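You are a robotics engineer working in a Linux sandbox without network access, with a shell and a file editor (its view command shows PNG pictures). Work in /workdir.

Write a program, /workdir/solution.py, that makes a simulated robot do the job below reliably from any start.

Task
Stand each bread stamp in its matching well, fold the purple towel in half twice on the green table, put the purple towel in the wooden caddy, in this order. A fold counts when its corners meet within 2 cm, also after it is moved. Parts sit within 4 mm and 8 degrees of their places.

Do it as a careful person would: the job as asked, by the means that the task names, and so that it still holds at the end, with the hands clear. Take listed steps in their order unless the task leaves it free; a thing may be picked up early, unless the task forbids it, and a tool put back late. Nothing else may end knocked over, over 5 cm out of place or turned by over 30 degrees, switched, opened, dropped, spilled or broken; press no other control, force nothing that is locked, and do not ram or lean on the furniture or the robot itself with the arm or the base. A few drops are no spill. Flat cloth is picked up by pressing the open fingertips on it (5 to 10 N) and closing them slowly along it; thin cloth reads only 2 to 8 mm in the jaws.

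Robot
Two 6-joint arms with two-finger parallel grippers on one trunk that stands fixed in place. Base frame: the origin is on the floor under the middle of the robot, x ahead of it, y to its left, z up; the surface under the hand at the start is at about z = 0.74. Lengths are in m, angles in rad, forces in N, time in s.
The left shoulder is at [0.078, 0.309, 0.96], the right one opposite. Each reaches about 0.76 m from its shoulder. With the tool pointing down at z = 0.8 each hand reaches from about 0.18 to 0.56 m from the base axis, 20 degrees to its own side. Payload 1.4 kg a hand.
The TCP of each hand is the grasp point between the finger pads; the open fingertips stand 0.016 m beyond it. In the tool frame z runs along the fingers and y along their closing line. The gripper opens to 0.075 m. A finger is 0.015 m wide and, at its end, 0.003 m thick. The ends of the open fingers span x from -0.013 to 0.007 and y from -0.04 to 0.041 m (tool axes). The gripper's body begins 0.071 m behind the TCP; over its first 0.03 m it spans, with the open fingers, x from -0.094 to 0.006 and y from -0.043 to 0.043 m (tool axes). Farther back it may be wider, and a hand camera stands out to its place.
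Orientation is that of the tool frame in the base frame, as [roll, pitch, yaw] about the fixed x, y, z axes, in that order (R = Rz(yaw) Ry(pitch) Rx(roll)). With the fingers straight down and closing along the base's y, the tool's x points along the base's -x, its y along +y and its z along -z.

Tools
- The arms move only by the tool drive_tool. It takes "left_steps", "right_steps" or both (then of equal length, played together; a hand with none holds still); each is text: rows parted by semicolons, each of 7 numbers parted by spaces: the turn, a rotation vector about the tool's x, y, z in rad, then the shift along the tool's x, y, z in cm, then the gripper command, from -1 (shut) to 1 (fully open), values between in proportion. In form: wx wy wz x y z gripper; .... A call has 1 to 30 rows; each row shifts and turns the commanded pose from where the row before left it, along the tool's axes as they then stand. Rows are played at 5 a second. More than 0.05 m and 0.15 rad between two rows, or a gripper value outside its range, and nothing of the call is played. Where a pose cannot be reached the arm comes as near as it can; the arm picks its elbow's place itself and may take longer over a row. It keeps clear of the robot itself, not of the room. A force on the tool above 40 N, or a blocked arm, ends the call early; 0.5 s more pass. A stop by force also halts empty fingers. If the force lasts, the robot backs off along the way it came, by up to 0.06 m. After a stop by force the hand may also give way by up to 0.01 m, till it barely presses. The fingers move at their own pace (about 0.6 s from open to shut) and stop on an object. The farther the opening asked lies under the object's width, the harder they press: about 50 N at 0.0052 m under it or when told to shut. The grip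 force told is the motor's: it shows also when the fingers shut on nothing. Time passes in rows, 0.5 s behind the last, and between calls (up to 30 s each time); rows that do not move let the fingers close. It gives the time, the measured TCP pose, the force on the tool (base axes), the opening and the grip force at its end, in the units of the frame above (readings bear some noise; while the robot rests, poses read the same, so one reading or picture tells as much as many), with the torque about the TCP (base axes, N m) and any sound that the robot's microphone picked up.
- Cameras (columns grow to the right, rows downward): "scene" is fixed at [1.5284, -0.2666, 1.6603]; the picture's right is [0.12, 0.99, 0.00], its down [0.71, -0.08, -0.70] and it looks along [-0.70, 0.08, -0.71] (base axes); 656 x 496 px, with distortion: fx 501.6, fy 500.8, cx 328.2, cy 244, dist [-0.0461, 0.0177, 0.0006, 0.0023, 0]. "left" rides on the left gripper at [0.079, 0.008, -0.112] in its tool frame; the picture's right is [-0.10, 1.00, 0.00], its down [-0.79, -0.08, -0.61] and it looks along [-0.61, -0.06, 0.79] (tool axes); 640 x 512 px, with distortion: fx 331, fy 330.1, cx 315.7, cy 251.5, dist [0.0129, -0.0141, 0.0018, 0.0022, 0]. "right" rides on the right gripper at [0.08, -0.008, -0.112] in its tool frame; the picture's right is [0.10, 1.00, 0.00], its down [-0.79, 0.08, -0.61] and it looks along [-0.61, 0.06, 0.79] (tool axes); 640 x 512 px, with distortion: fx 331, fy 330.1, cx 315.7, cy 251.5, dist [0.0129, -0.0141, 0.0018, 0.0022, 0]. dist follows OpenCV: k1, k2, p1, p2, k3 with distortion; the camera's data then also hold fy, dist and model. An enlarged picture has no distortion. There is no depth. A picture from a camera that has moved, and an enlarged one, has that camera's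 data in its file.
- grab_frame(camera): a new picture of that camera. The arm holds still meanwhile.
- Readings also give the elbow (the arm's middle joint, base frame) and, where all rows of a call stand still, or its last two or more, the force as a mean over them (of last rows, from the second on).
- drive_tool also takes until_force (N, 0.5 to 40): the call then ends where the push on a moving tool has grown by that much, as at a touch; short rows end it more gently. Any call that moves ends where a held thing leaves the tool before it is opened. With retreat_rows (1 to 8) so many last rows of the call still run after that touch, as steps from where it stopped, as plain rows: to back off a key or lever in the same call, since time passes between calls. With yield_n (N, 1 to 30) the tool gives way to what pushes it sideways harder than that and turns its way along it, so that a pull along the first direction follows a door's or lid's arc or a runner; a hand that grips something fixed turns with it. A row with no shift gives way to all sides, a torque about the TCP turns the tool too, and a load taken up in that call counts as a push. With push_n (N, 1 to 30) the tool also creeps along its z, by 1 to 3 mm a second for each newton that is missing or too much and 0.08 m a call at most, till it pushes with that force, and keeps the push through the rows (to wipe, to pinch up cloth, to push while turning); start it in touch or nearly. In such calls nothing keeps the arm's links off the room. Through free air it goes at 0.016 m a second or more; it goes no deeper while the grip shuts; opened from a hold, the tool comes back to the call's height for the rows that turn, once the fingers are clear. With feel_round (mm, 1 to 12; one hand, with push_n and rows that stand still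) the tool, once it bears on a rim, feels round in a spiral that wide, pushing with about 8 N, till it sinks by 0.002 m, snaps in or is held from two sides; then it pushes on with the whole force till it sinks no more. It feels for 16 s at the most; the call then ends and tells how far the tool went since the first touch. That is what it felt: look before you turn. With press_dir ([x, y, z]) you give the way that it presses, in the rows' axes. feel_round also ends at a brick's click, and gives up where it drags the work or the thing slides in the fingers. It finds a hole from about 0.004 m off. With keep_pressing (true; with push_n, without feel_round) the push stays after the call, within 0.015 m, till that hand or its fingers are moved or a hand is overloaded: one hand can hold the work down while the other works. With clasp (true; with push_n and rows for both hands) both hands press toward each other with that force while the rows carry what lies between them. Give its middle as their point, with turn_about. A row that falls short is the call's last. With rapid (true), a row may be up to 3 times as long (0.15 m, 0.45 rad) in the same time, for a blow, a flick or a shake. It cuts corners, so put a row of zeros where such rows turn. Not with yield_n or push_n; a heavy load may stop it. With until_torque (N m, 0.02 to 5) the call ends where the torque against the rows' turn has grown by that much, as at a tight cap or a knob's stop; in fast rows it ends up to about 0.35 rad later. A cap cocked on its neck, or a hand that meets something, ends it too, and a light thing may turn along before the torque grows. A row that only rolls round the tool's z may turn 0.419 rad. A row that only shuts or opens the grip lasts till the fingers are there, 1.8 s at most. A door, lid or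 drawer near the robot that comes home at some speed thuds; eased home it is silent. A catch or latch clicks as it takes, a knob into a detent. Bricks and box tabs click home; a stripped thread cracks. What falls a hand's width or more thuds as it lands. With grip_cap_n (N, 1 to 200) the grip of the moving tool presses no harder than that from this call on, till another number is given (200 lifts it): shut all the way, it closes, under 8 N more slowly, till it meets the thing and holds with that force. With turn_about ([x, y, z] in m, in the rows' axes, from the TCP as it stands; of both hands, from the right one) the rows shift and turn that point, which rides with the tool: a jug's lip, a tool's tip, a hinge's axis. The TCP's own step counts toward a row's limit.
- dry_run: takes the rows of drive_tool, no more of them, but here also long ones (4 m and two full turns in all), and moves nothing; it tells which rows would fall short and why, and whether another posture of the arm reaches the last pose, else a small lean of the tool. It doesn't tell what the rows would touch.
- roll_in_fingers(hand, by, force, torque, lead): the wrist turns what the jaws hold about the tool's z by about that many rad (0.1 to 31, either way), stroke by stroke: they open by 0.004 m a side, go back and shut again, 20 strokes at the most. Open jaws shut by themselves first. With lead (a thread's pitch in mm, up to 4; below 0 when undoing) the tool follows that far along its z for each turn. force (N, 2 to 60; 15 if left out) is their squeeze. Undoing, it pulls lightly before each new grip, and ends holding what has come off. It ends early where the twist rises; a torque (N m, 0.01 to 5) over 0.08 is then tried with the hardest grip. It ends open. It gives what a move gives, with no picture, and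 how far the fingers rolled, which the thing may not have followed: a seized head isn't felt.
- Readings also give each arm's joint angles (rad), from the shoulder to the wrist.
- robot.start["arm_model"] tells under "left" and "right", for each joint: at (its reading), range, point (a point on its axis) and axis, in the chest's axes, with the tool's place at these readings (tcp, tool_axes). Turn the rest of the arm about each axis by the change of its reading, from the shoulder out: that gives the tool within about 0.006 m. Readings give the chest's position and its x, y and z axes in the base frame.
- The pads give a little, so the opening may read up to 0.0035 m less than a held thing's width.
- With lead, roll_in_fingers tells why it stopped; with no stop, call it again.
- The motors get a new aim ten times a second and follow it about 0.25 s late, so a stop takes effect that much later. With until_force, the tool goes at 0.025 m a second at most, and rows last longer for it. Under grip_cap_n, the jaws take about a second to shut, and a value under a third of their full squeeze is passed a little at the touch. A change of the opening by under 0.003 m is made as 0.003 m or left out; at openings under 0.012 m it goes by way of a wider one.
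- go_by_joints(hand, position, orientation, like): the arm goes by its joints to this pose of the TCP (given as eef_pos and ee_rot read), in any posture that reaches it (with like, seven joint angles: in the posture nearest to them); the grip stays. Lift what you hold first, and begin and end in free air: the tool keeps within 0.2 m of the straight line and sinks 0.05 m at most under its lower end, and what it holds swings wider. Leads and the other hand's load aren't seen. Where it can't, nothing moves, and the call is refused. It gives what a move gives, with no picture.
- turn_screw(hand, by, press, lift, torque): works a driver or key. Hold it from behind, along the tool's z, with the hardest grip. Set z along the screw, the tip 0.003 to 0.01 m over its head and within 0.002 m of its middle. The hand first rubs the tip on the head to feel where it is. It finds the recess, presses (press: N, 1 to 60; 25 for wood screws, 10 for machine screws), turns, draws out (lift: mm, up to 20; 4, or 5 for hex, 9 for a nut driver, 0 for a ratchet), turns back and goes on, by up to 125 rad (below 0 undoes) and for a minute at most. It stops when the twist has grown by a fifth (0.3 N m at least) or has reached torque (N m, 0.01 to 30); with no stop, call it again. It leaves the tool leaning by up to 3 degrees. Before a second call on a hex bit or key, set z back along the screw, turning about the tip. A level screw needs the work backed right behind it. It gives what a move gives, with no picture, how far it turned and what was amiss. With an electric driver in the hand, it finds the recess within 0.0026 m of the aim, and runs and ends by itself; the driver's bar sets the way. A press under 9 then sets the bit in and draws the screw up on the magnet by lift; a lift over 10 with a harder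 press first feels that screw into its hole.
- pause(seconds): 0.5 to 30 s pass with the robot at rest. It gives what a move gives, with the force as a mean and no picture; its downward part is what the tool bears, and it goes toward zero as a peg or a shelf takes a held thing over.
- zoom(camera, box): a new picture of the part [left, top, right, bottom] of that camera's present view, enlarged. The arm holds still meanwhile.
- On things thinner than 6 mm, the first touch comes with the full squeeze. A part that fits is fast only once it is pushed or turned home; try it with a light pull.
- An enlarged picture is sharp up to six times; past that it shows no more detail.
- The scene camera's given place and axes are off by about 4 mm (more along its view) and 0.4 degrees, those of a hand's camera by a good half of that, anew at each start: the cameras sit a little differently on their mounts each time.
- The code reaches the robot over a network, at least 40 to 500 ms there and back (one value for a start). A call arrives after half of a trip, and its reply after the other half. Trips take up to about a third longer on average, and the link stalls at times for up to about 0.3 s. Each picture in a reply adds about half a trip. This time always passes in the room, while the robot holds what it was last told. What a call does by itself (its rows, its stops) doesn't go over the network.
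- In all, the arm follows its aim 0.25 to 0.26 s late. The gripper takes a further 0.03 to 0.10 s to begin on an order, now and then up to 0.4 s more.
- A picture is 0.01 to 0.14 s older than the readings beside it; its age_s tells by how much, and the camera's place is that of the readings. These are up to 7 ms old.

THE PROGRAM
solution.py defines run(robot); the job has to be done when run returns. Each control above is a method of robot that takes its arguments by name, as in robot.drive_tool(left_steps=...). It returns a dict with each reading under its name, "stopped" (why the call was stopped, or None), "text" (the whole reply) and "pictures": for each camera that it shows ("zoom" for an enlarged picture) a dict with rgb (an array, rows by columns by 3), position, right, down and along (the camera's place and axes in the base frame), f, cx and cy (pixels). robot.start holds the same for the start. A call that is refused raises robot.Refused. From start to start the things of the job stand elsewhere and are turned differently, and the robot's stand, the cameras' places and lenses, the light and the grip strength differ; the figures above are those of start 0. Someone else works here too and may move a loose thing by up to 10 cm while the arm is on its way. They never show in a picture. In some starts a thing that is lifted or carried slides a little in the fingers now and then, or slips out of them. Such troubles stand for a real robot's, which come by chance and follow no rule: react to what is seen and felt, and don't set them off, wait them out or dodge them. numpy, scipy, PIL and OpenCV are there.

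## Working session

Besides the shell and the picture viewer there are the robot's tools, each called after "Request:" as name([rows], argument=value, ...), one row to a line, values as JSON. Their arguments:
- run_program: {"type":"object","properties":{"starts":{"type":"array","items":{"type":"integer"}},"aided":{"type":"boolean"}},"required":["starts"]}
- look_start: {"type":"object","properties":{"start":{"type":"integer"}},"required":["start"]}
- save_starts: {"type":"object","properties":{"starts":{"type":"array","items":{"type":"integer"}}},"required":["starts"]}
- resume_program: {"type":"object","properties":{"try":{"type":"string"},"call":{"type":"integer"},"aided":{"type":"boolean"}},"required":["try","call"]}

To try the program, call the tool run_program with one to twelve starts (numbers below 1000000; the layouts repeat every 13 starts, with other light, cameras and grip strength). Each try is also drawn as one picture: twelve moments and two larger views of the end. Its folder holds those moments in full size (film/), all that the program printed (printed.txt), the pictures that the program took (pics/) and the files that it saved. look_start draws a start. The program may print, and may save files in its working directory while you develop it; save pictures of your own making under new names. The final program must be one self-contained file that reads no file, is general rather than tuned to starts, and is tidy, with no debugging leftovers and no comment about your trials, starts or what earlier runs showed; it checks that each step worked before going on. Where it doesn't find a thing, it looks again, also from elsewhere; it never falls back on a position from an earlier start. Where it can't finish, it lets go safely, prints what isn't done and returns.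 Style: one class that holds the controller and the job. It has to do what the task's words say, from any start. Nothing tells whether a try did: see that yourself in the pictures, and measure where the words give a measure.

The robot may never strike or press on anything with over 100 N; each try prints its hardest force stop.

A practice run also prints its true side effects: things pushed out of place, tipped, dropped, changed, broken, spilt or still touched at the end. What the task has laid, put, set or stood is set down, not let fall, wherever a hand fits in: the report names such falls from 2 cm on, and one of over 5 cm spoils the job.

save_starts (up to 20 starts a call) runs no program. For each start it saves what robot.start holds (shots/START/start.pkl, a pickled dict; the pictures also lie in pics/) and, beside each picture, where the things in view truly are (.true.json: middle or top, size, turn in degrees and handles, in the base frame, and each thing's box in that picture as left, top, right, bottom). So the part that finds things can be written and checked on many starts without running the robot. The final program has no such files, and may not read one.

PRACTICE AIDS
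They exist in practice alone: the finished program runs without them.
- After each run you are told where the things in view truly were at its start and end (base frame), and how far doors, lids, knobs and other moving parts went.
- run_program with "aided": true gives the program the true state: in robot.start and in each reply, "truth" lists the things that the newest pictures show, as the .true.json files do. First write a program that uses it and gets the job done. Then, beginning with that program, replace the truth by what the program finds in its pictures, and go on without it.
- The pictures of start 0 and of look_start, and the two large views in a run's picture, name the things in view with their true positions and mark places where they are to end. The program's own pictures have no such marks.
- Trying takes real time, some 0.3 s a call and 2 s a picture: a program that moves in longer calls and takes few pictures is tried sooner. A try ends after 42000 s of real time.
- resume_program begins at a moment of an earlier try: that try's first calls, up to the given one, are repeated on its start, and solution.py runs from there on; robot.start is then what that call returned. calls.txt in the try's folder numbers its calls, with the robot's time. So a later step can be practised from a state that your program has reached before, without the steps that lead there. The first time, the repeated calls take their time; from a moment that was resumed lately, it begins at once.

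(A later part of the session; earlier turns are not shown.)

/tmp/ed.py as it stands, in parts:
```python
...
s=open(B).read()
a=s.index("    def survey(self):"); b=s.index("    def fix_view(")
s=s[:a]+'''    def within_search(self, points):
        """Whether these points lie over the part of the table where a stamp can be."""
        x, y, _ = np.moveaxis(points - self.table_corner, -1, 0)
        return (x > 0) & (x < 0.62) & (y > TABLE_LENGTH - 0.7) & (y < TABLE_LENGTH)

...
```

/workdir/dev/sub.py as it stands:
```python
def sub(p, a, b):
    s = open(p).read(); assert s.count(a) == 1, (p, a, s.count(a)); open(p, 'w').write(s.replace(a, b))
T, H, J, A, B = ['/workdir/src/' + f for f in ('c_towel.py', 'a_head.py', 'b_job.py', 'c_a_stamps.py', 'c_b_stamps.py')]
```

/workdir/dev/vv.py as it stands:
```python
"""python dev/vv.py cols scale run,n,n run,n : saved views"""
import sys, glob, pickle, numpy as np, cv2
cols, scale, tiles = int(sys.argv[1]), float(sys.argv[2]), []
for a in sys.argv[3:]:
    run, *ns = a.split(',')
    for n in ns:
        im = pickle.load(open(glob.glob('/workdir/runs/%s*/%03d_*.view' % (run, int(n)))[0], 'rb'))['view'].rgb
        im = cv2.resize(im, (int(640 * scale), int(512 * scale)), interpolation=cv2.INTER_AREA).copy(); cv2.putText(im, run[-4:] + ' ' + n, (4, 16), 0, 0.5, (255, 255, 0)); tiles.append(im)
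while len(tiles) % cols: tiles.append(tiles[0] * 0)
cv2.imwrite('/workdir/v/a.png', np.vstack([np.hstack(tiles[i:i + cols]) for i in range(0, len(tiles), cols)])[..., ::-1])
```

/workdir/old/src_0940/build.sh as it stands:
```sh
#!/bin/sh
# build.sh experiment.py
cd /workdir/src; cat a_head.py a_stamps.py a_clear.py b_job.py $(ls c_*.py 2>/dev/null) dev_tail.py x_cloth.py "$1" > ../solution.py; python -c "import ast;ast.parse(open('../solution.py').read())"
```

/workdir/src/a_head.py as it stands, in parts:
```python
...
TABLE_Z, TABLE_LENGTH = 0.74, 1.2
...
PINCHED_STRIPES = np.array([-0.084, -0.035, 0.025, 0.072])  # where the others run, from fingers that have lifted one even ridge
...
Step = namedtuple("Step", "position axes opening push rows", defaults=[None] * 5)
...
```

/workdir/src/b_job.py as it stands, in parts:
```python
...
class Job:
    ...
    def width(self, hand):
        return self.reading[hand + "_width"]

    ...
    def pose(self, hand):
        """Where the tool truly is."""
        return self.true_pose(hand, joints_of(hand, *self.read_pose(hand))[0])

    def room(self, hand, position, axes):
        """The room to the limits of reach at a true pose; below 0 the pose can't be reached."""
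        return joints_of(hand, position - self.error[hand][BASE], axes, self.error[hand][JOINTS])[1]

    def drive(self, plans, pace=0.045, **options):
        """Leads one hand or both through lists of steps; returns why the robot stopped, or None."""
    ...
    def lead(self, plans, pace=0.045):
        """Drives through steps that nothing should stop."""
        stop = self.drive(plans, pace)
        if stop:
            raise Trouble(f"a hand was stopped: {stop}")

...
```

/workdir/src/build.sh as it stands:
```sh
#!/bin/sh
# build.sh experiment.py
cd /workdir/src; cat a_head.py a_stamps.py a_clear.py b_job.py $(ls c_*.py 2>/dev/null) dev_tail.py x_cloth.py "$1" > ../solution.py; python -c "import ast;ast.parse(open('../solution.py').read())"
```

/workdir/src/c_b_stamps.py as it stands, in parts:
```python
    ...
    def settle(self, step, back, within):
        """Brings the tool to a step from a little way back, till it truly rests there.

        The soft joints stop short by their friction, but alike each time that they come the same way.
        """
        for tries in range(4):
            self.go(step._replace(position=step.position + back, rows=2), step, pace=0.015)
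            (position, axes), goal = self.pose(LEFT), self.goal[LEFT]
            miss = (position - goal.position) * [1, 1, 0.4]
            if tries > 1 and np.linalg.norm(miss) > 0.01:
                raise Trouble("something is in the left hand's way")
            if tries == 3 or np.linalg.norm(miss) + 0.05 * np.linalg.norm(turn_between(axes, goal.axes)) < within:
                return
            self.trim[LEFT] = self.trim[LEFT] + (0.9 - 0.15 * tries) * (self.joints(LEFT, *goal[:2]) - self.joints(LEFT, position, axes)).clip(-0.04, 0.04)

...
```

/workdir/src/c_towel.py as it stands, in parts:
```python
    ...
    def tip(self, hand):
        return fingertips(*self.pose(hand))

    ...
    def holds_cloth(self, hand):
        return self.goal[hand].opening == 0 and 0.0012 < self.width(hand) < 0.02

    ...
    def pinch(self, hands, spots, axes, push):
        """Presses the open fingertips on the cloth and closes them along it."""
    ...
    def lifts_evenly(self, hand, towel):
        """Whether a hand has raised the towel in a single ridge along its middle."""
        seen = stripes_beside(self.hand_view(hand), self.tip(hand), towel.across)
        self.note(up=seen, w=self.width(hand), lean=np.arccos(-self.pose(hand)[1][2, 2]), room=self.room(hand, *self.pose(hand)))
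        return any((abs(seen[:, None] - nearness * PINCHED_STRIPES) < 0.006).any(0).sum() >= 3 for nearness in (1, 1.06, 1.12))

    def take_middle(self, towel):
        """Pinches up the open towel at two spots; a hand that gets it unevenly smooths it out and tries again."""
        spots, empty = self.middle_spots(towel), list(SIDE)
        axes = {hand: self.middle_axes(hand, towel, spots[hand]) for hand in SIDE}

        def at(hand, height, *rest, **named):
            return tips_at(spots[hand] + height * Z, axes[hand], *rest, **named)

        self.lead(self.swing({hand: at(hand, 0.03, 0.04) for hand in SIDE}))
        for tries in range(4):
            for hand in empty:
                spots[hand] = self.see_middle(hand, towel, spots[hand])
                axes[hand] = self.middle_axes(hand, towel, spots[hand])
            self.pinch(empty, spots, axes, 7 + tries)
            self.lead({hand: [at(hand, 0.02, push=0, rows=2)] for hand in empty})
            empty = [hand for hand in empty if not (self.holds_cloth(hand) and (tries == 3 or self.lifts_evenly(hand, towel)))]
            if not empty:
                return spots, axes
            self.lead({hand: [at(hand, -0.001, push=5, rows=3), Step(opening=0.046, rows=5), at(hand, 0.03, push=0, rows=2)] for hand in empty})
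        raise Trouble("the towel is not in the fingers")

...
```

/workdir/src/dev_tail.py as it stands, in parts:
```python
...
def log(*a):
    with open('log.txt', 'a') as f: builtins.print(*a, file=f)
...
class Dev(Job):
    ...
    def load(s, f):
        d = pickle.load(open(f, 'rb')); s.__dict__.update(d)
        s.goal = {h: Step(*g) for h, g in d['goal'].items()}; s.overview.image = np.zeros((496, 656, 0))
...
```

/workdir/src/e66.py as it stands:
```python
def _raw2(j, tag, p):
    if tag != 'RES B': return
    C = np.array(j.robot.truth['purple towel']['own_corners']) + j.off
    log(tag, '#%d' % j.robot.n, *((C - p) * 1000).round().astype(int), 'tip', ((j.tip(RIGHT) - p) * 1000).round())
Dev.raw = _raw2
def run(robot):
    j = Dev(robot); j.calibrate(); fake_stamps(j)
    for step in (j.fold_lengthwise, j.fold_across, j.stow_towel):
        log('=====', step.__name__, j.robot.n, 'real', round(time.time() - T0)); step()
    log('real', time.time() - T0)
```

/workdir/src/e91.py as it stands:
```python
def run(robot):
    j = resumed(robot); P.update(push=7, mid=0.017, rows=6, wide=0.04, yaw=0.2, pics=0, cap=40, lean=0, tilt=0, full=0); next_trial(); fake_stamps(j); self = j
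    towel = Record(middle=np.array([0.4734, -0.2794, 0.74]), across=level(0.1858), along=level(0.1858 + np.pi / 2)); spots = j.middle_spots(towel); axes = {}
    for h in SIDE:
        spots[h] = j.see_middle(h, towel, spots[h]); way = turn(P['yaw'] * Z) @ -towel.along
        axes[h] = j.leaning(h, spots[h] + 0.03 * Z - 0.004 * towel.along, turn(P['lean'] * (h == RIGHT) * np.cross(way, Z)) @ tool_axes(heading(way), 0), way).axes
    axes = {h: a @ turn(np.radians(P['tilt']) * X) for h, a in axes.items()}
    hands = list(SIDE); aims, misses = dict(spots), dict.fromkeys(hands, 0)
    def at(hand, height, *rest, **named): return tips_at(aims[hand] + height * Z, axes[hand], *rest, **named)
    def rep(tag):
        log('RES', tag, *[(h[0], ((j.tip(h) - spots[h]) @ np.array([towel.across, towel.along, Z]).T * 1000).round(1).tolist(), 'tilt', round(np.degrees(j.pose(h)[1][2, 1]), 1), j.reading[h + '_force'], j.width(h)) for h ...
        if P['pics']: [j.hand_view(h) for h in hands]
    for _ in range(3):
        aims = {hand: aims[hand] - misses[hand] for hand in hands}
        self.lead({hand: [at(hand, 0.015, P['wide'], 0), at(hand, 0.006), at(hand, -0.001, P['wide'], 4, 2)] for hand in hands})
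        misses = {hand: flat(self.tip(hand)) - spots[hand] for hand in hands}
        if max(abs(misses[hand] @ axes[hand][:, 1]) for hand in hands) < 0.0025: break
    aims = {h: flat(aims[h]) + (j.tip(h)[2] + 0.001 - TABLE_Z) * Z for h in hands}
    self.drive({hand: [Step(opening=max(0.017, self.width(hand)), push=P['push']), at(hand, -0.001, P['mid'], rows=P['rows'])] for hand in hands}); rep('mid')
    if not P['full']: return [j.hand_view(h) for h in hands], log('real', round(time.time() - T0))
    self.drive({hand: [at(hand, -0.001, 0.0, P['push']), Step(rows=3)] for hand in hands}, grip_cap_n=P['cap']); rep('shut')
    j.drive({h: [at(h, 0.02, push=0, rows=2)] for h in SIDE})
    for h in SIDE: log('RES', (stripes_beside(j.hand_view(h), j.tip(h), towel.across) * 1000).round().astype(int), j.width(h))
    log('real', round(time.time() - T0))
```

View /workdir/v/a.png

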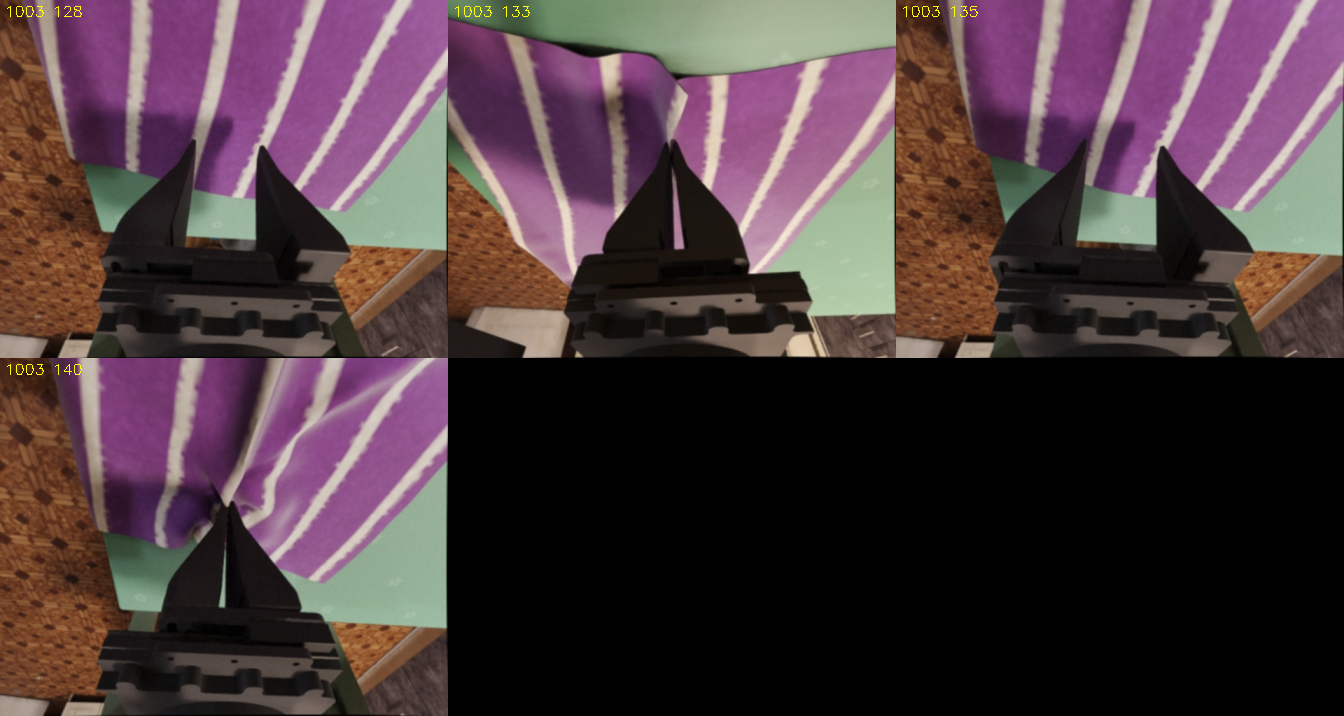

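```bash
cd /workdir; cat > /tmp/e.py <<'EOF'
exec(open('/workdir/dev/sub.py').read())
sub(T, '''                break
        self.drive({hand: [Step(opening=max(0.017''', '''                break
        aims = {hand: aims[hand] + (self.tip(hand)[2] + 0.001 - aims[hand][2]) * Z for hand in hands}  # the push counts from the touch
        self.note(touch=[aims[hand][2] - TABLE_Z for hand in hands])
        self.drive({hand: [Step(opening=max(0.017''')
sub(T, '''        self.note(up=seen, w=self.width(hand), lean=np.arccos(-self.pose(hand)[1][2, 2]), room=self.room(hand, *self.pose(hand)))
        return any((abs(seen[:, None] - nearness * PINCHED_STRIPES) < 0.006).any(0).sum() >= 3 for nearness in (1, 1.06, 1.12))
''', '''        self.note(up=seen, w=self.width(hand), lean=np.arccos(-self.pose(hand)[1][2, 2]), room=self.room(hand, *self.pose(hand)))
        seen = seen[(abs(seen) > 0.012) & (abs(seen) < 0.1)]
        return len(seen) >= 3 and any((abs(seen[:, None] - nearness * PINCHED_STRIPES) < 0.006).any(1).all() for nearness in (1, 1.06, 1.12))
''')
sub(T, '''        for tries in range(4):
            for hand in empty:''', '''        for tries in range(6):
            for hand in empty:''')
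sub(T, '''            self.pinch(empty, spots, axes, 7 + tries)
            self.lead({hand: [at(hand, 0.02, push=0, rows=2)] for hand in empty})
            empty = [hand for hand in empty if not (self.holds_cloth(hand) and (tries == 3 or''', '''            self.pinch(empty, spots, axes, 9 + tries % 2)
            lift = {hand: [at(hand, 0.02, push=0, rows=2)] for hand in empty}
            if self.drive(lift):
                self.drive(lift)
            empty = [hand for hand in empty if not (self.holds_cloth(hand) and (tries == 5 or''')
EOF
python /tmp/e.py; sh src/build.sh e66.py; cat src/g.sh src/f.sh
```

```text
cd /workdir; date; for d in $(ls -dtr runs/* | tail -${1:-1}); do echo == $d; grep 'RES\|TOWEL seen\|PRINT\|TEXT\|note.* across\|up \[\|bite\|jut\|note.* lean\|^real' $d/log.txt | sed 's/  */ /g; s/\[\[0.*\]\] 1-0/1-0/; s/stripes.*//; s/ note //;s/TOWEL seen//' | awk '{k=$0; sub(/^ *#[0-9]+/,"",k); if (k!=p) print; p=k}' | cut -c1-170; grep -A30 Traceback $d/printed.txt | grep -v '\^\|~~' | cut -c1-160 | tail -5; done
#!/bin/sh
# compact log of the last N full runs
cd /workdir; date; for d in $(ls -dtr runs/* | tail -${1:-1}); do echo "== $d $(tail -n 1 $d/calls.txt)"; grep '^CAL\|=====\|TOWEL seen\|TOWEL flat\|PRINT\|length.*angle\|TEXT\| SET \|grip\|RES\|note.*shift.*score\|^real\|note.* bite\|note.* miss ' $d/log.txt | grep -v 'caddy_share 0.[6-9]' | sed 's/  */ /g; s/TOWEL seen //; s/\[\[0.*\]\] 1-0/1-0/; s/ note //; s/loop,closed,up //; s/ 0\. \]/]/g; s/est-true.*true-well/true-well/; s/\(CAL off [^]]*\]\).*chi \([0-9.]*\).*/\1 chi \2/' | awk '{k=$0; sub(/^#[0-9]+/,"",k); if (k!=p) print; p=k}' | cut -c1-140; grep -A30 Traceback $d/printed.txt | grep -v '\^\|~~' | cut -c1-160 | tail -5; done
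```

Request:
run_program(starts=[1003,1013,1001,1014,1015,1016], aided=true)

```text
start 1003: the program ran to its end; ended at 196 s after 99 calls; force stops 0; side effects: none; picture: runs/162_start1003/film.png
truly, at the start (base frame, m): wooden caddy middle [0.47, 0.19, 0.755], turned 90.0 degrees; smallest bread stamp middle [0.493, 0.374, 0.796], turned -91.0 degrees; small bread stamp middle [0.628, 0.4, 0.796], turned 91.0 degrees; medium bread stamp middle [0.335, 0.413, 0.796], turned -56.0 degrees; large bread stamp middle [0.475, 0.545, 0.759], turned 2.0 degrees; largest bread stamp middle [0.557, 0.398, 0.796], turned 91.0 degrees; purple towel middle [0.407, -0.353, 0.736], its own corners [[0.596, -0.141, 0.741], [0.281, -0.103, 0.742], [0.254, -0.528, 0.69], [0.537, -0.535, 0.675]], 93% lying open; green table top [0.67, 0.07, 0.74], turned 90.0 degrees; wooden caddy top [0.47, 0.154, 0.748], turned 90.0 degrees; stamp board middle [0.493, 0.397, 0.745], turned 91.0 degrees; iron middle [0.43, 0.95, 0.935], turned 90.0 degrees; creased white napkin middle [0.128, 0.951, 0.86], its own corners [[0.282, 0.813, 0.86], [0.285, 1.075, 0.86], [-0.018, 1.083, 0.86], [-0.021, 0.821, 0.86]], 100% lying open
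truly, at the end (base frame, m): wooden caddy middle [0.47, 0.19, 0.755], turned 90.0 degrees; smallest bread stamp middle [0.493, 0.374, 0.796], turned -91.0 degrees; small bread stamp middle [0.628, 0.4, 0.796], turned 91.0 degrees; medium bread stamp middle [0.335, 0.413, 0.796], turned -56.0 degrees; large bread stamp middle [0.475, 0.545, 0.759], turned 2.0 degrees; largest bread stamp middle [0.557, 0.398, 0.796], turned 91.0 degrees; purple towel middle [0.464, 0.151, 0.752], its own corners [[0.359, 0.073, 0.749], [0.356, 0.071, 0.751], [0.356, 0.076, 0.752], [0.36, 0.074, 0.754]], 26% lying open; green table top [0.67, 0.07, 0.74], turned 90.0 degrees; wooden caddy top [0.47, 0.154, 0.748], turned 90.0 degrees; stamp board middle [0.493, 0.397, 0.745], turned 91.0 degrees
truly, parts that move: noodle machine crank turns from 0 (shut) to 360 (open) degrees: -0 at the start, -0 to -0 on the way, -0 at the end

start 1013: the program crashed; ended at 68 s after 39 calls; force stops 0; side effects: bc towel is still touched; picture: runs/162_start1013/film.png
truly, at the start (base frame, m): wooden caddy middle [0.47, 0.14, 0.755], turned 90.0 degrees; smallest bread stamp middle [0.495, 0.346, 0.796], turned 87.0 degrees; small bread stamp middle [0.657, 0.445, 0.755], turned -15.0 degrees; medium bread stamp middle [0.348, 0.49, 0.757], turned 4.0 degrees; large bread stamp middle [0.435, 0.384, 0.796], turned 110.0 degrees; largest bread stamp middle [0.57, 0.37, 0.796], turned 2.0 degrees; purple towel middle [0.466, -0.408, 0.737], its own corners [[0.58, -0.149, 0.741], [0.269, -0.211, 0.742], [0.357, -0.593, 0.663], [0.666, -0.597, 0.728]], 94% lying open; green table top [0.67, 0.02, 0.74], turned 90.0 degrees; wooden caddy top [0.47, 0.104, 0.748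], turned 90.0 degrees; stamp board middle [0.498, 0.346, 0.745], turned 87.0 degrees
truly, at the end (base frame, m): wooden caddy middle [0.47, 0.14, 0.755], turned 90.0 degrees; smallest bread stamp middle [0.495, 0.346, 0.796], turned 87.0 degrees; small bread stamp middle [0.657, 0.445, 0.755], turned -15.0 degrees; medium bread stamp middle [0.348, 0.49, 0.757], turned 4.0 degrees; large bread stamp middle [0.435, 0.384, 0.796], turned 110.0 degrees; largest bread stamp middle [0.57, 0.37, 0.796], turned 2.0 degrees; purple towel middle [0.467, -0.288, 0.743], its own corners [[0.561, -0.028, 0.741], [0.279, -0.092, 0.742], [0.39, -0.539, 0.741], [0.648, -0.482, 0.741]], 92% lying open; green table top [0.67, 0.02, 0.74], turned 90.0 degrees; wooden caddy top [0.47, 0.104, 0.748], turned 90.0 degrees
Traceback (most recent call last):
  File "solution.py", line 1888, in run
    log('=====', step.__name__, j.robot.n, 'real', round(time.time() - T0)); step()
                                                                             ~~~~^^
  File "solution.py", line 1534, in fold_lengthwise
    spots, axes = self.take_middle(towel)
                  ~~~~~~~~~~~~~~~~^^^^^^^
  File "solution.py", line 1519, in take_middle
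    spots[hand] = self.see_middle(hand, towel, spots[hand])
                  ~~~~~~~~~~~~~~~^^^^^^^^^^^^^^^^^^^^^^^^^^
  File "solution.py", line 1498, in see_middle
    raise Trouble("the towel is not where it was")
<run_path>.Trouble: the towel is not where it was

start 1001: the program ran to its end; ended at 239 s after 111 calls; force stops 0; side effects: none; picture: runs/162_start1001/film.png
truly, at the start (base frame, m): wooden caddy middle [0.476, 0.097, 0.755], turned 89.0 degrees; smallest bread stamp middle [0.487, 0.3, 0.796], turned 90.0 degrees; small bread stamp middle [0.647, 0.314, 0.796], turned 8.0 degrees; medium bread stamp middle [0.314, 0.441, 0.757], turned -160.0 degrees; large bread stamp middle [0.426, 0.3, 0.796], turned 90.0 degrees; largest bread stamp middle [0.559, 0.333, 0.796], turned -11.0 degrees; purple towel middle [0.459, -0.414, 0.74], its own corners [[0.664, -0.215, 0.741], [0.353, -0.155, 0.742], [0.262, -0.606, 0.741], [0.573, -0.655, 0.715]], 100% lying open; green table top [0.67, -0.03, 0.74], turned 90.0 degrees; wooden caddy top [0.476, 0.061, 0.748], turned 89.0 degrees; stamp board middle [0.49, 0.3, 0.745], turned 90.0 degrees
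truly, at the end (base frame, m): wooden caddy middle [0.476, 0.097, 0.755], turned 89.0 degrees; smallest bread stamp middle [0.487, 0.3, 0.796], turned 90.0 degrees; small bread stamp middle [0.647, 0.314, 0.796], turned 8.0 degrees; medium bread stamp middle [0.314, 0.441, 0.757], turned -160.0 degrees; large bread stamp middle [0.426, 0.3, 0.796], turned 90.0 degrees; largest bread stamp middle [0.559, 0.333, 0.796], turned -11.0 degrees; purple towel middle [0.474, 0.06, 0.752], its own corners [[0.369, -0.016, 0.749], [0.371, -0.022, 0.751], [0.364, -0.015, 0.752], [0.366, -0.021, 0.753]], 27% lying open; green table top [0.67, -0.03, 0.74], turned 90.0 degrees; wooden caddy top [0.476, 0.061, 0.748], turned 89.0 degrees; stamp board middle [0.49, 0.3, 0.745], turned 90.0 degrees
truly, parts that move: noodle machine crank turns from 0 (shut) to 360 (open) degrees: -0 at the start, -0 to -0 on the way, -0 at the end

start 1014: the program ran to its end; ended at 219 s after 108 calls; force stops 0; side effects: none; picture: runs/162_start1014/film.png
truly, at the start (base frame, m): wooden caddy middle [0.476, 0.097, 0.755], turned 89.0 degrees; smallest bread stamp middle [0.487, 0.3, 0.796], turned 90.0 degrees; small bread stamp middle [0.647, 0.314, 0.796], turned 8.0 degrees; medium bread stamp middle [0.314, 0.441, 0.757], turned -160.0 degrees; large bread stamp middle [0.426, 0.3, 0.796], turned 90.0 degrees; largest bread stamp middle [0.559, 0.333, 0.796], turned -11.0 degrees; purple towel middle [0.459, -0.414, 0.74], its own corners [[0.664, -0.215, 0.741], [0.353, -0.155, 0.742], [0.262, -0.606, 0.741], [0.573, -0.655, 0.715]], 100% lying open; green table top [0.67, -0.03, 0.74], turned 90.0 degrees; wooden caddy top [0.476, 0.061, 0.748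], turned 89.0 degrees; stamp board middle [0.49, 0.3, 0.745], turned 90.0 degrees
truly, at the end (base frame, m): wooden caddy middle [0.476, 0.097, 0.755], turned 89.0 degrees; smallest bread stamp middle [0.487, 0.3, 0.796], turned 90.0 degrees; small bread stamp middle [0.647, 0.314, 0.796], turned 8.0 degrees; medium bread stamp middle [0.314, 0.441, 0.757], turned -160.0 degrees; large bread stamp middle [0.426, 0.3, 0.796], turned 90.0 degrees; largest bread stamp middle [0.559, 0.333, 0.796], turned -11.0 degrees; purple towel middle [0.471, 0.065, 0.752], its own corners [[0.367, -0.014, 0.749], [0.37, -0.019, 0.751], [0.361, -0.01, 0.752], [0.364, -0.016, 0.753]], 26% lying open; green table top [0.67, -0.03, 0.74], turned 90.0 degrees; wooden caddy top [0.476, 0.061, 0.748], turned 89.0 degrees; stamp board middle [0.49, 0.3, 0.745], turned 90.0 degrees
truly, parts that move: noodle machine crank turns from 0 (shut) to 360 (open) degrees: -0 at the start, -0 to -0 on the way, -0 at the end

start 1015: the program ran to its end; ended at 209 s after 101 calls; force stops 0; side effects: none; picture: runs/162_start1015/film.png
truly, at the start (base frame, m): wooden caddy middle [0.47, 0.19, 0.755], turned 90.0 degrees; smallest bread stamp middle [0.485, 0.365, 0.796], turned 10.0 degrees; small bread stamp middle [0.645, 0.518, 0.755], turned 162.0 degrees; medium bread stamp middle [0.356, 0.4, 0.796], turned 90.0 degrees; large bread stamp middle [0.46, 0.422, 0.796], turned 12.0 degrees; largest bread stamp middle [0.56, 0.421, 0.796], turned -45.0 degrees; purple towel middle [0.445, -0.283, 0.741], its own corners [[0.595, -0.04, 0.741], [0.278, -0.057, 0.742], [0.301, -0.518, 0.741], [0.618, -0.5, 0.741]], 100% lying open; green table top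 [0.67, 0.07, 0.74], turned 90.0 degrees; wooden caddy top [0.47, 0.154, 0.748], turned 90.0 degrees; stamp board middle [0.49, 0.4, 0.745], turned 90.0 degrees
truly, at the end (base frame, m): wooden caddy middle [0.47, 0.19, 0.755], turned 90.0 degrees; smallest bread stamp middle [0.485, 0.365, 0.796], turned 10.0 degrees; small bread stamp middle [0.645, 0.518, 0.755], turned 162.0 degrees; medium bread stamp middle [0.356, 0.4, 0.796], turned 90.0 degrees; large bread stamp middle [0.46, 0.422, 0.796], turned 12.0 degrees; largest bread stamp middle [0.56, 0.421, 0.796], turned -45.0 degrees; purple towel middle [0.468, 0.156, 0.755], its own corners [[0.359, 0.082, 0.749], [0.435, 0.063, 0.75], [0.369, 0.078, 0.751], [0.371, 0.076, 0.752]], 26% lying open; green table top [0.67, 0.07, 0.74], turned 90.0 degrees; wooden caddy top [0.47, 0.154, 0.748], turned 90.0 degrees; stamp board middle [0.49, 0.4, 0.745], turned 90.0 degrees
truly, parts that move: noodle machine crank turns from 0 (shut) to 360 (open) degrees: -0 at the start, -0 to -0 on the way, -0 at the end

start 1016: the program ran to its end; ended at 220 s after 105 calls; force stops 0; side effects: none; picture: runs/162_start1016/film.png
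truly, at the start (base frame, m): wooden caddy middle [0.47, 0.19, 0.755], turned 90.0 degrees; smallest bread stamp middle [0.493, 0.373, 0.796], turned -91.0 degrees; small bread stamp middle [0.628, 0.4, 0.796], turned 91.0 degrees; medium bread stamp middle [0.335, 0.413, 0.796], turned -56.0 degrees; large bread stamp middle [0.475, 0.545, 0.759], turned 2.0 degrees; largest bread stamp middle [0.557, 0.398, 0.796], turned 91.0 degrees; purple towel middle [0.407, -0.353, 0.736], its own corners [[0.596, -0.142, 0.741], [0.281, -0.104, 0.742], [0.254, -0.528, 0.69], [0.536, -0.535, 0.675]], 93% lying open; green table top [0.67, 0.07, 0.74], turned 90.0 degrees; wooden caddy top [0.47, 0.154, 0.748], turned 90.0 degrees; stamp board middle [0.493, 0.396, 0.745], turned 91.0 degrees
truly, at the end (base frame, m): wooden caddy middle [0.47, 0.19, 0.755], turned 90.0 degrees; smallest bread stamp middle [0.493, 0.373, 0.796], turned -91.0 degrees; small bread stamp middle [0.628, 0.4, 0.796], turned 91.0 degrees; medium bread stamp middle [0.335, 0.413, 0.796], turned -56.0 degrees; large bread stamp middle [0.475, 0.545, 0.759], turned 2.0 degrees; largest bread stamp middle [0.557, 0.398, 0.796], turned 91.0 degrees; purple towel middle [0.465, 0.157, 0.753], its own corners [[0.358, 0.085, 0.749], [0.361, 0.077, 0.749], [0.355, 0.08, 0.75], [0.358, 0.077, 0.753]], 26% lying open; green table top [0.67, 0.07, 0.74], turned 90.0 degrees; wooden caddy top [0.47, 0.154, 0.748], turned 90.0 degrees; stamp board middle [0.493, 0.396, 0.745], turned 91.0 degrees
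truly, parts that move: noodle machine crank turns from 0 (shut) to 360 (open) degrees: -0 at the start, -0 to -0 on the way, -0 at the end
```

```bash
cd /workdir; grep -h "touch\| up " runs/162_*/log.txt | cut -c1-110; echo; grep -v "routes\|lack" runs/162_start1013/log.txt | cut -c1-200 | sed -n 3,30p;  echo; grep  "TOWEL\|RES\|bite\|short\|jut\|TEXT" runs/162_start1015/log.txt | cut -c1-200
```

```text
  note #32 touch [0.0047 0.0017]
  note #36 up [-0.087  -0.0357 -0.0007  0.0228  0.0728  0.124 ] w 0.0019 lean 0.4249 room 0.1224
  note #37 up [-0.116  -0.0862 -0.0362  0.023   0.0725  0.1225] w 0.0019 lean 0.0166 room 0.9109
  note #33 touch [ 0.0063 -0.0023]
  note #37 up [-0.0887 -0.0372  0.0265  0.077   0.127 ] w 0.002 lean 0.1348 room 0.1184
  note #38 up [-0.081  -0.0315  0.0243  0.0693  0.1175] w 0.0022 lean 0.0117 room 0.8821
  note #32 touch [ 0.0087 -0.0023]
  note #36 up [-0.1     0.0268  0.0743  0.125 ] w 0.0019 lean 0.381 room 0.1148
  note #37 up [-0.0822 -0.0325  0.0288  0.0753  0.1238] w 0.0019 lean 0.0255 room 0.4712
  note #33 touch [0.0057 0.0014]
  note #37 up [-0.0865 -0.0347  0.0018  0.0285  0.079   0.1275] w 0.0019 lean 0.4367 room 0.1169
  note #38 up [-0.0852 -0.0377  0.0018  0.034   0.081   0.128 ] w 0.0015 lean 0.0173 room 0.8889
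  note #41 touch [0.0016]
  note #45 up [-0.1282 -0.0802 -0.0355  0.0253  0.0745  0.1248] w 0.0019 lean 0.0103 room 0.937
  note #34 touch [ 0.0063 -0.    ]
  note #38 up [-0.0902 -0.041   0.0278  0.075   0.1255] w 0.0022 lean 0.185 room 0.1329
  note #39 up [-0.0865 -0.0372  0.023   0.0718  0.1208] w 0.0019 lean 0.0146 room 0.7933
  note #32 touch [ 0.0064 -0.002 ]
  note #36 up [-0.0862 -0.0347  0.0005  0.0308  0.0808] w 0.002 lean 0.1524 room 0.1074
  note #40 touch [-0.0018]
  note #44 up [-0.0842 -0.0375  0.0235  0.0698  0.1178] w 0.002 lean 0.0062 room 0.8868

===== fold_lengthwise 21 real 238
TOWEL flat #22 [[0.58, -0.149, 0.741], [0.269, -0.211, 0.742], [0.357, -0.593, 0.663], [0.666, -0.597, 0.728]] 1-0, 2-3 [-311  -62    1] [-309    4  -65] top 0.745 open 0.94
   found [ 0.4742 -0.4072  0.74  ] [ 0.468  -0.3875  0.7185] 0.19945806201314373 True
  note #22 lean 3.1416
  note #22 slide [ 0.  0. -1.] jaws [-0.1981  0.9802  0.    ] shift [0.     0.1258 0.    ] angle 0
TOWEL flat #28 [[0.583, -0.022, 0.741], [0.272, -0.083, 0.742], [0.359, -0.537, 0.741], [0.67, -0.475, 0.741]] 1-0, 2-3 [-311  -61    1] [-311  -62    0] top 0.742 open 1.0
   found [ 0.473  -0.2805  0.74  ] [ 0.471  -0.2792  0.7413] 0.1835017891446823 True
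  note #28 lean 0.34
  note #30 across 0.0044 along -0.0107 stripes [-0.1067  0.0503  0.102 ]
  note #31 across -0.0072 along 0.0004 stripes [-0.1027 -0.053  -0.0025  0.046   0.0948]
  note #32 misses [[-0.0008 -0.0001  0.    ]
 [-0.0017  0.0016  0.    ]]
  note #32 touch [ 0.0087 -0.0023]
  note #34 w [0.0019 0.0019] grip [48.8 49.8]
  note #36 up [-0.1     0.0268  0.0743  0.125 ] w 0.0019 lean 0.381 room 0.1148
  note #37 up [-0.0822 -0.0325  0.0288  0.0753  0.1238] w 0.0019 lean 0.0255 room 0.4712
  note #39 across -0.0206 along -0.0561 stripes [-0.1077 -0.0185  0.0313  0.077   0.1283]

TOWEL flat #22 [[0.595, -0.04, 0.741], [0.278, -0.057, 0.742], [0.301, -0.518, 0.741], [0.618, -0.5, 0.741]] 1-0, 2-3 [-317  -17    1] [-317  -18    0] top 0.742 open 1.0
TOWEL flat #28 [[0.596, 0.028, 0.741], [0.28, 0.009, 0.742], [0.304, -0.452, 0.741], [0.62, -0.434, 0.741]] 1-0, 2-3 [-316  -19    1] [-316  -18    0] top 0.742 open 1.0
TOWEL seen #43 [[0.314, 0.028, 0.741], [0.278, -0.056, 0.743], [0.288, -0.434, 0.743], [0.284, -0.431, 0.741]] 1-0, 2-3 [-36 -84   2] [ 4 -3  2] top 0.76 open 0.51
TOWEL seen #44 [[0.314, 0.028, 0.741], [0.278, -0.056, 0.743], [0.288, -0.434, 0.743], [0.284, -0.431, 0.741]] 1-0, 2-3 [-36 -84   2] [ 4 -3  2] top 0.76 open 0.51
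  note #46 length 0.465 breadth 0.1576 angle 0.0109 short 0.1111 aside -0.0094
TOWEL seen #53 [[0.31, -0.081, 0.741], [0.278, -0.168, 0.743], [0.298, -0.545, 0.741], [0.294, -0.542, 0.74]] 1-0, 2-3 [-32 -87   2] [ 4 -3  1] top 0.76 open 0.51
  note #55 length 0.465 breadth 0.1567 angle -0.0132 short 0.0014 aside 0.0008
  note #66 bite 0.0161 aside 0.0727 tail [ 0.3087 -0.0854  0.74  ] drawn -0.002 w 0.0026
RES B #66 [2 4 1] [-30 -81   1] [ 10 -31  44] [  5 -38  45] tip [ 74. -53.  46.]
TOWEL seen #70 at [ 0.31  -0.08   0.741] loop,closed,up [8 3 3] [0 8 1] [ 65 -29   5] max 75 top 0.767 open 0.27
TOWEL seen #71 at [ 0.31  -0.08   0.741] loop,closed,up [8 3 3] [0 8 1] [ 65 -29   5] max 75 top 0.767 open 0.27
TOWEL seen #77 at [ 0.304 -0.148  0.741] loop,closed,up [9 2 3] [0 7 1] [ 66 -29   5] max 75 top 0.768 open 0.27
TOWEL seen #78 at [ 0.304 -0.148  0.741] loop,closed,up [9 2 3] [0 7 1] [ 66 -29   5] max 75 top 0.768 open 0.27
  note #80 length 0.2376 breadth 0.1673 angle 0.0797 short 0.043 aside -0.0012
TOWEL seen #87 at [ 0.267 -0.151  0.741] loop,closed,up [9 2 3] [0 7 1] [ 65 -28   5] max 75 top 0.768 open 0.27
  note #89 length 0.2343 breadth 0.1667 angle -0.0065 short -0.0 aside 0.0023
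TOWEL seen #101 at [0.359 0.082 0.749] loop,closed,up [11 -8  3] [ 9 -5  2] [ 72 -30   1] max 78 top 0.775 open 0.26
  note #101 length 0.233 breadth 0.1655 miss [-0.0071  0.0053  0.    ] angle 0.0344 jut [-0.0116 -0.004 ]
```

```bash
cd /workdir; ls runs/162_start1015/*.view | sed -n 10,30p | xargs -n1 basename | tr '\n' ' '; grep -v "routes\|lack" runs/162_start1016/log.txt | cut -c1-160 | sed -n 9,22p; cd dev; python vv.py 3 0.7 162_start1015,37,38,45,43 162_start1013,36,39
```

```text
018_left.view 020_scene.view 021_scene.view 022_scene.view 028_scene.view 030_left.view 031_right.view 038_left.view 039_right.view 043_scene.view 044_scene.view 046_right.view 053_scene.view 055_right.view 057_right.view 059_right.view 066_right.view 070_scene.view 071_scene.view 077_scene.view 078_scene.view    found [ 0.4034 -0.2218  0.74  ] [ 0.4128 -0.2238  0.7258] -0.17104233406861502 True
  note #28 lean 0.12
  note #30 across 0.0045 along -0.0144 stripes [-0.104  -0.0525 -0.0005  0.0513  0.102 ]
  note #31 across -0.0127 along 0.0054 stripes [-0.106  -0.0592 -0.009   0.0408  0.0888]
  note #32 misses [[ 0.0017  0.0015  0.    ]
 [-0.002  -0.0004  0.    ]]
  note #32 touch [ 0.0064 -0.002 ]
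  note #34 w [0.002 0.   ] grip [33.3 25.2]
  note #36 up [-0.0862 -0.0347  0.0005  0.0308  0.0808] w 0.002 lean 0.1524 room 0.1074
  note #38 across -0.0189 along -0.0055 stripes [-0.0625 -0.0137  0.0345  0.083   0.131 ]
  note #39 misses [[-0.0028 -0.0023  0.    ]]
  note #40 misses [[-0.0012  0.0005  0.    ]]
  note #40 touch [-0.0018]
  note #42 w [0.002] grip [33.1]Traceback (most recent call last):
  File "/workdir/dev/vv.py", line 7, in <module>
    im = pickle.load(open(glob.glob('/workdir/runs/%s*/%03d_*.view' % (run, int(n)))[0], 'rb'))['view'].rgb
                          ~~~~~~~~~~~~~~~~~~~~~~~~~~~~~~~~~~~~~~~~~~~~~~~~~~~~~~~~~~^^^
IndexError: list index out of range
```

```bash
cd /workdir/dev; python vv.py 3 0.7 162_start1015,30,38,43 162_start1013,36,39 162_start1016,38
```

```text
(no output)
```

View /workdir/v/a.png

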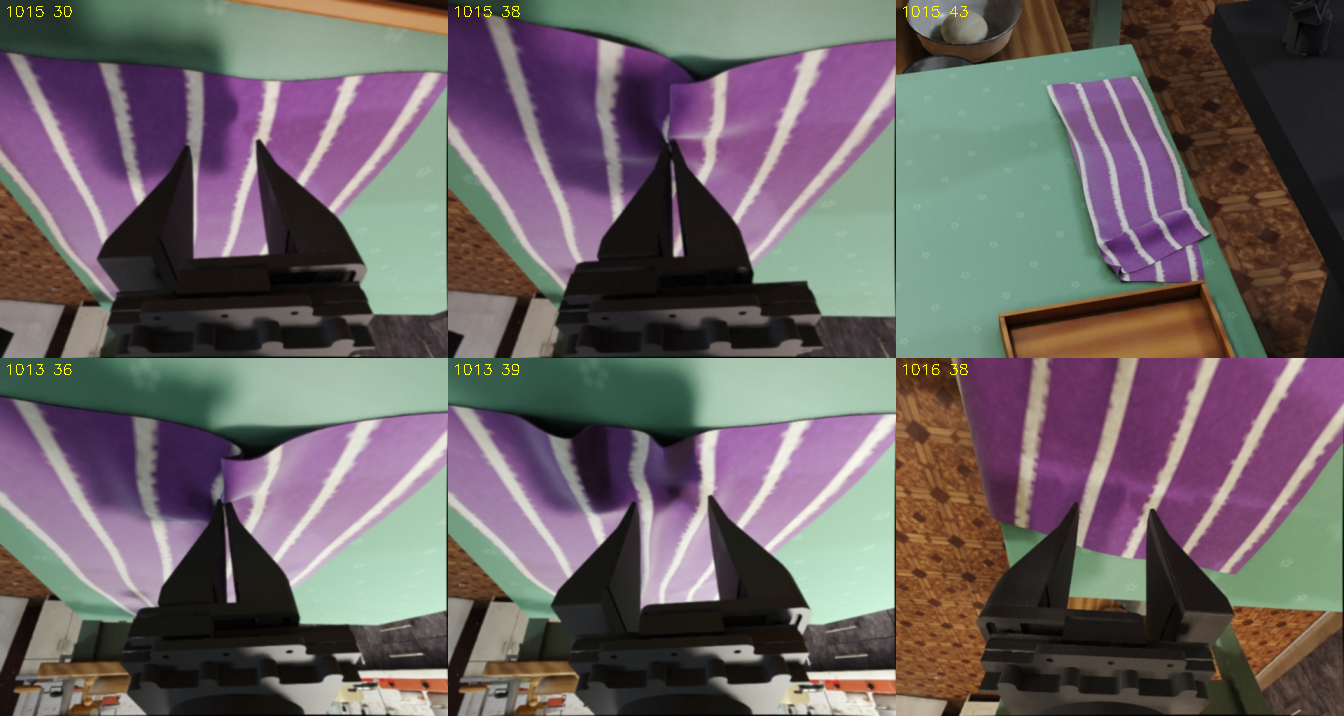

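```bash
cd /workdir; cat > dev/ups.py <<'EOF'
"""python dev/ups.py hand cols glob... : the hand's views after the first lifts, with the first fold's result"""
import sys, glob, re, pickle, numpy as np, cv2
hand, cols, tiles = sys.argv[1], int(sys.argv[2]), []
for d in sorted(sum((glob.glob('/workdir/runs/' + g) for g in sys.argv[3:]), [])):
    try: L = open(d + '/log.txt').read()
    except OSError: continue
    for n in re.findall(r'note #(\d+) up ', L):
        f = glob.glob('%s/%03d_%s.view' % (d, int(n), hand))
        if not f: continue
        im = cv2.resize(pickle.load(open(f[0], 'rb'))['view'].rgb[20:300, 130:510], None, fx=0.62, fy=0.62, interpolation=cv2.INTER_AREA).copy()
        m = re.search(r'TOWEL seen.*1-0, 2-3 (\[.*?\]) (\[.*?\])', L)
        cv2.putText(im, d.split('/')[-1].replace('_start', ' ') + ' #' + n, (3, 12), 0, 0.42, (255, 255, 0))
        if m: cv2.putText(im, m[1 + (hand == 'right')], (3, 168), 0, 0.45, (255, 255, 0))
        tiles.append(im)
while len(tiles) % cols: tiles.append(tiles[0] * 0)
cv2.imwrite('/workdir/v/a.png', np.vstack([np.hstack(tiles[i:i + cols]) for i in range(0, len(tiles), cols)])[..., ::-1])
EOF
python dev/ups.py left 6 '14*' '15*' '16*'; grep -H -m1 "TOWEL seen.*1-0" runs/1[3-6]*/log.txt | sed 's/\[\[.*\]\] 1-0, 2-3//; s/runs.//; s/.log.txt:TOWEL seen//' | cut -c1-90 | tail -42
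```

```text
130_start1 #15  [-8 -6  3] [ 2 -6  2] top 0.756 open 0.53
131_start1 #15  [-12  -6   2] [ 4 -7  2] top 0.771 open 0.52
132_start1 #21  [-9 -5  2] [ 1 -5  2] top 0.757 open 0.52
139_start1005 #41  [-8 -8  3] [ 2 -6  2] top 0.756 open 0.52
139_start1006 #41  [-8 -6  3] [ 1 -7  2] top 0.756 open 0.51
140_start1004 #42  [-10  -5   2] [ 2 -6  1] top 0.756 open 0.52
140_start1005 #41  [-7 -8  3] [ 2 -7  2] top 0.756 open 0.52
140_start1008 #48  [-11  -8   3] [  8 -35   0] top 0.765 open 0.5
140_start1009 #41  [-11  -7   2] [ 2 -7  2] top 0.757 open 0.53
142_start1001 #40  [-10  -8   2] [ 1 -6  2] top 0.756 open 0.53
142_start1008 #49  [-10 -10   3] [ 4 -6  2] top 0.765 open 0.52
142_start1010 #41  [-9 -6  2] [ 2 -6  2] top 0.756 open 0.52
142_start1011 #41  [-8 -6  3] [ 2 -6  2] top 0.756 open 0.52
156_start1001 #40  [-5 -1  2] [3 3 2] top 0.756 open 0.52
156_start1003 #41  [-6  1  2] [2 3 2] top 0.756 open 0.52
156_start1005 #41  [-5 -1  3] [3 2 2] top 0.756 open 0.52
156_start1006 #57  [-5 -3  3] [1 3 2] top 0.756 open 0.52
156_start1012 #41  [-6  0  2] [4 2 2] top 0.756 open 0.52
156_start1013 #55  [-6 -4  3] [1 3 2] top 0.756 open 0.51
162_start1001 #41  [-5 -1  2] [4 3 2] top 0.756 open 0.52
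162_start1003 #42  [-5  1  2] [1 1 2] top 0.756 open 0.52
162_start1014 #49  [-5 -2  2] [5 0 2] top 0.763 open 0.51
162_start1015 #43  [-36 -84   2] [ 4 -3  2] top 0.76 open 0.51
162_start1016 #48  [-7 -3  2] [4 0 2] top 0.757 open 0.52
```

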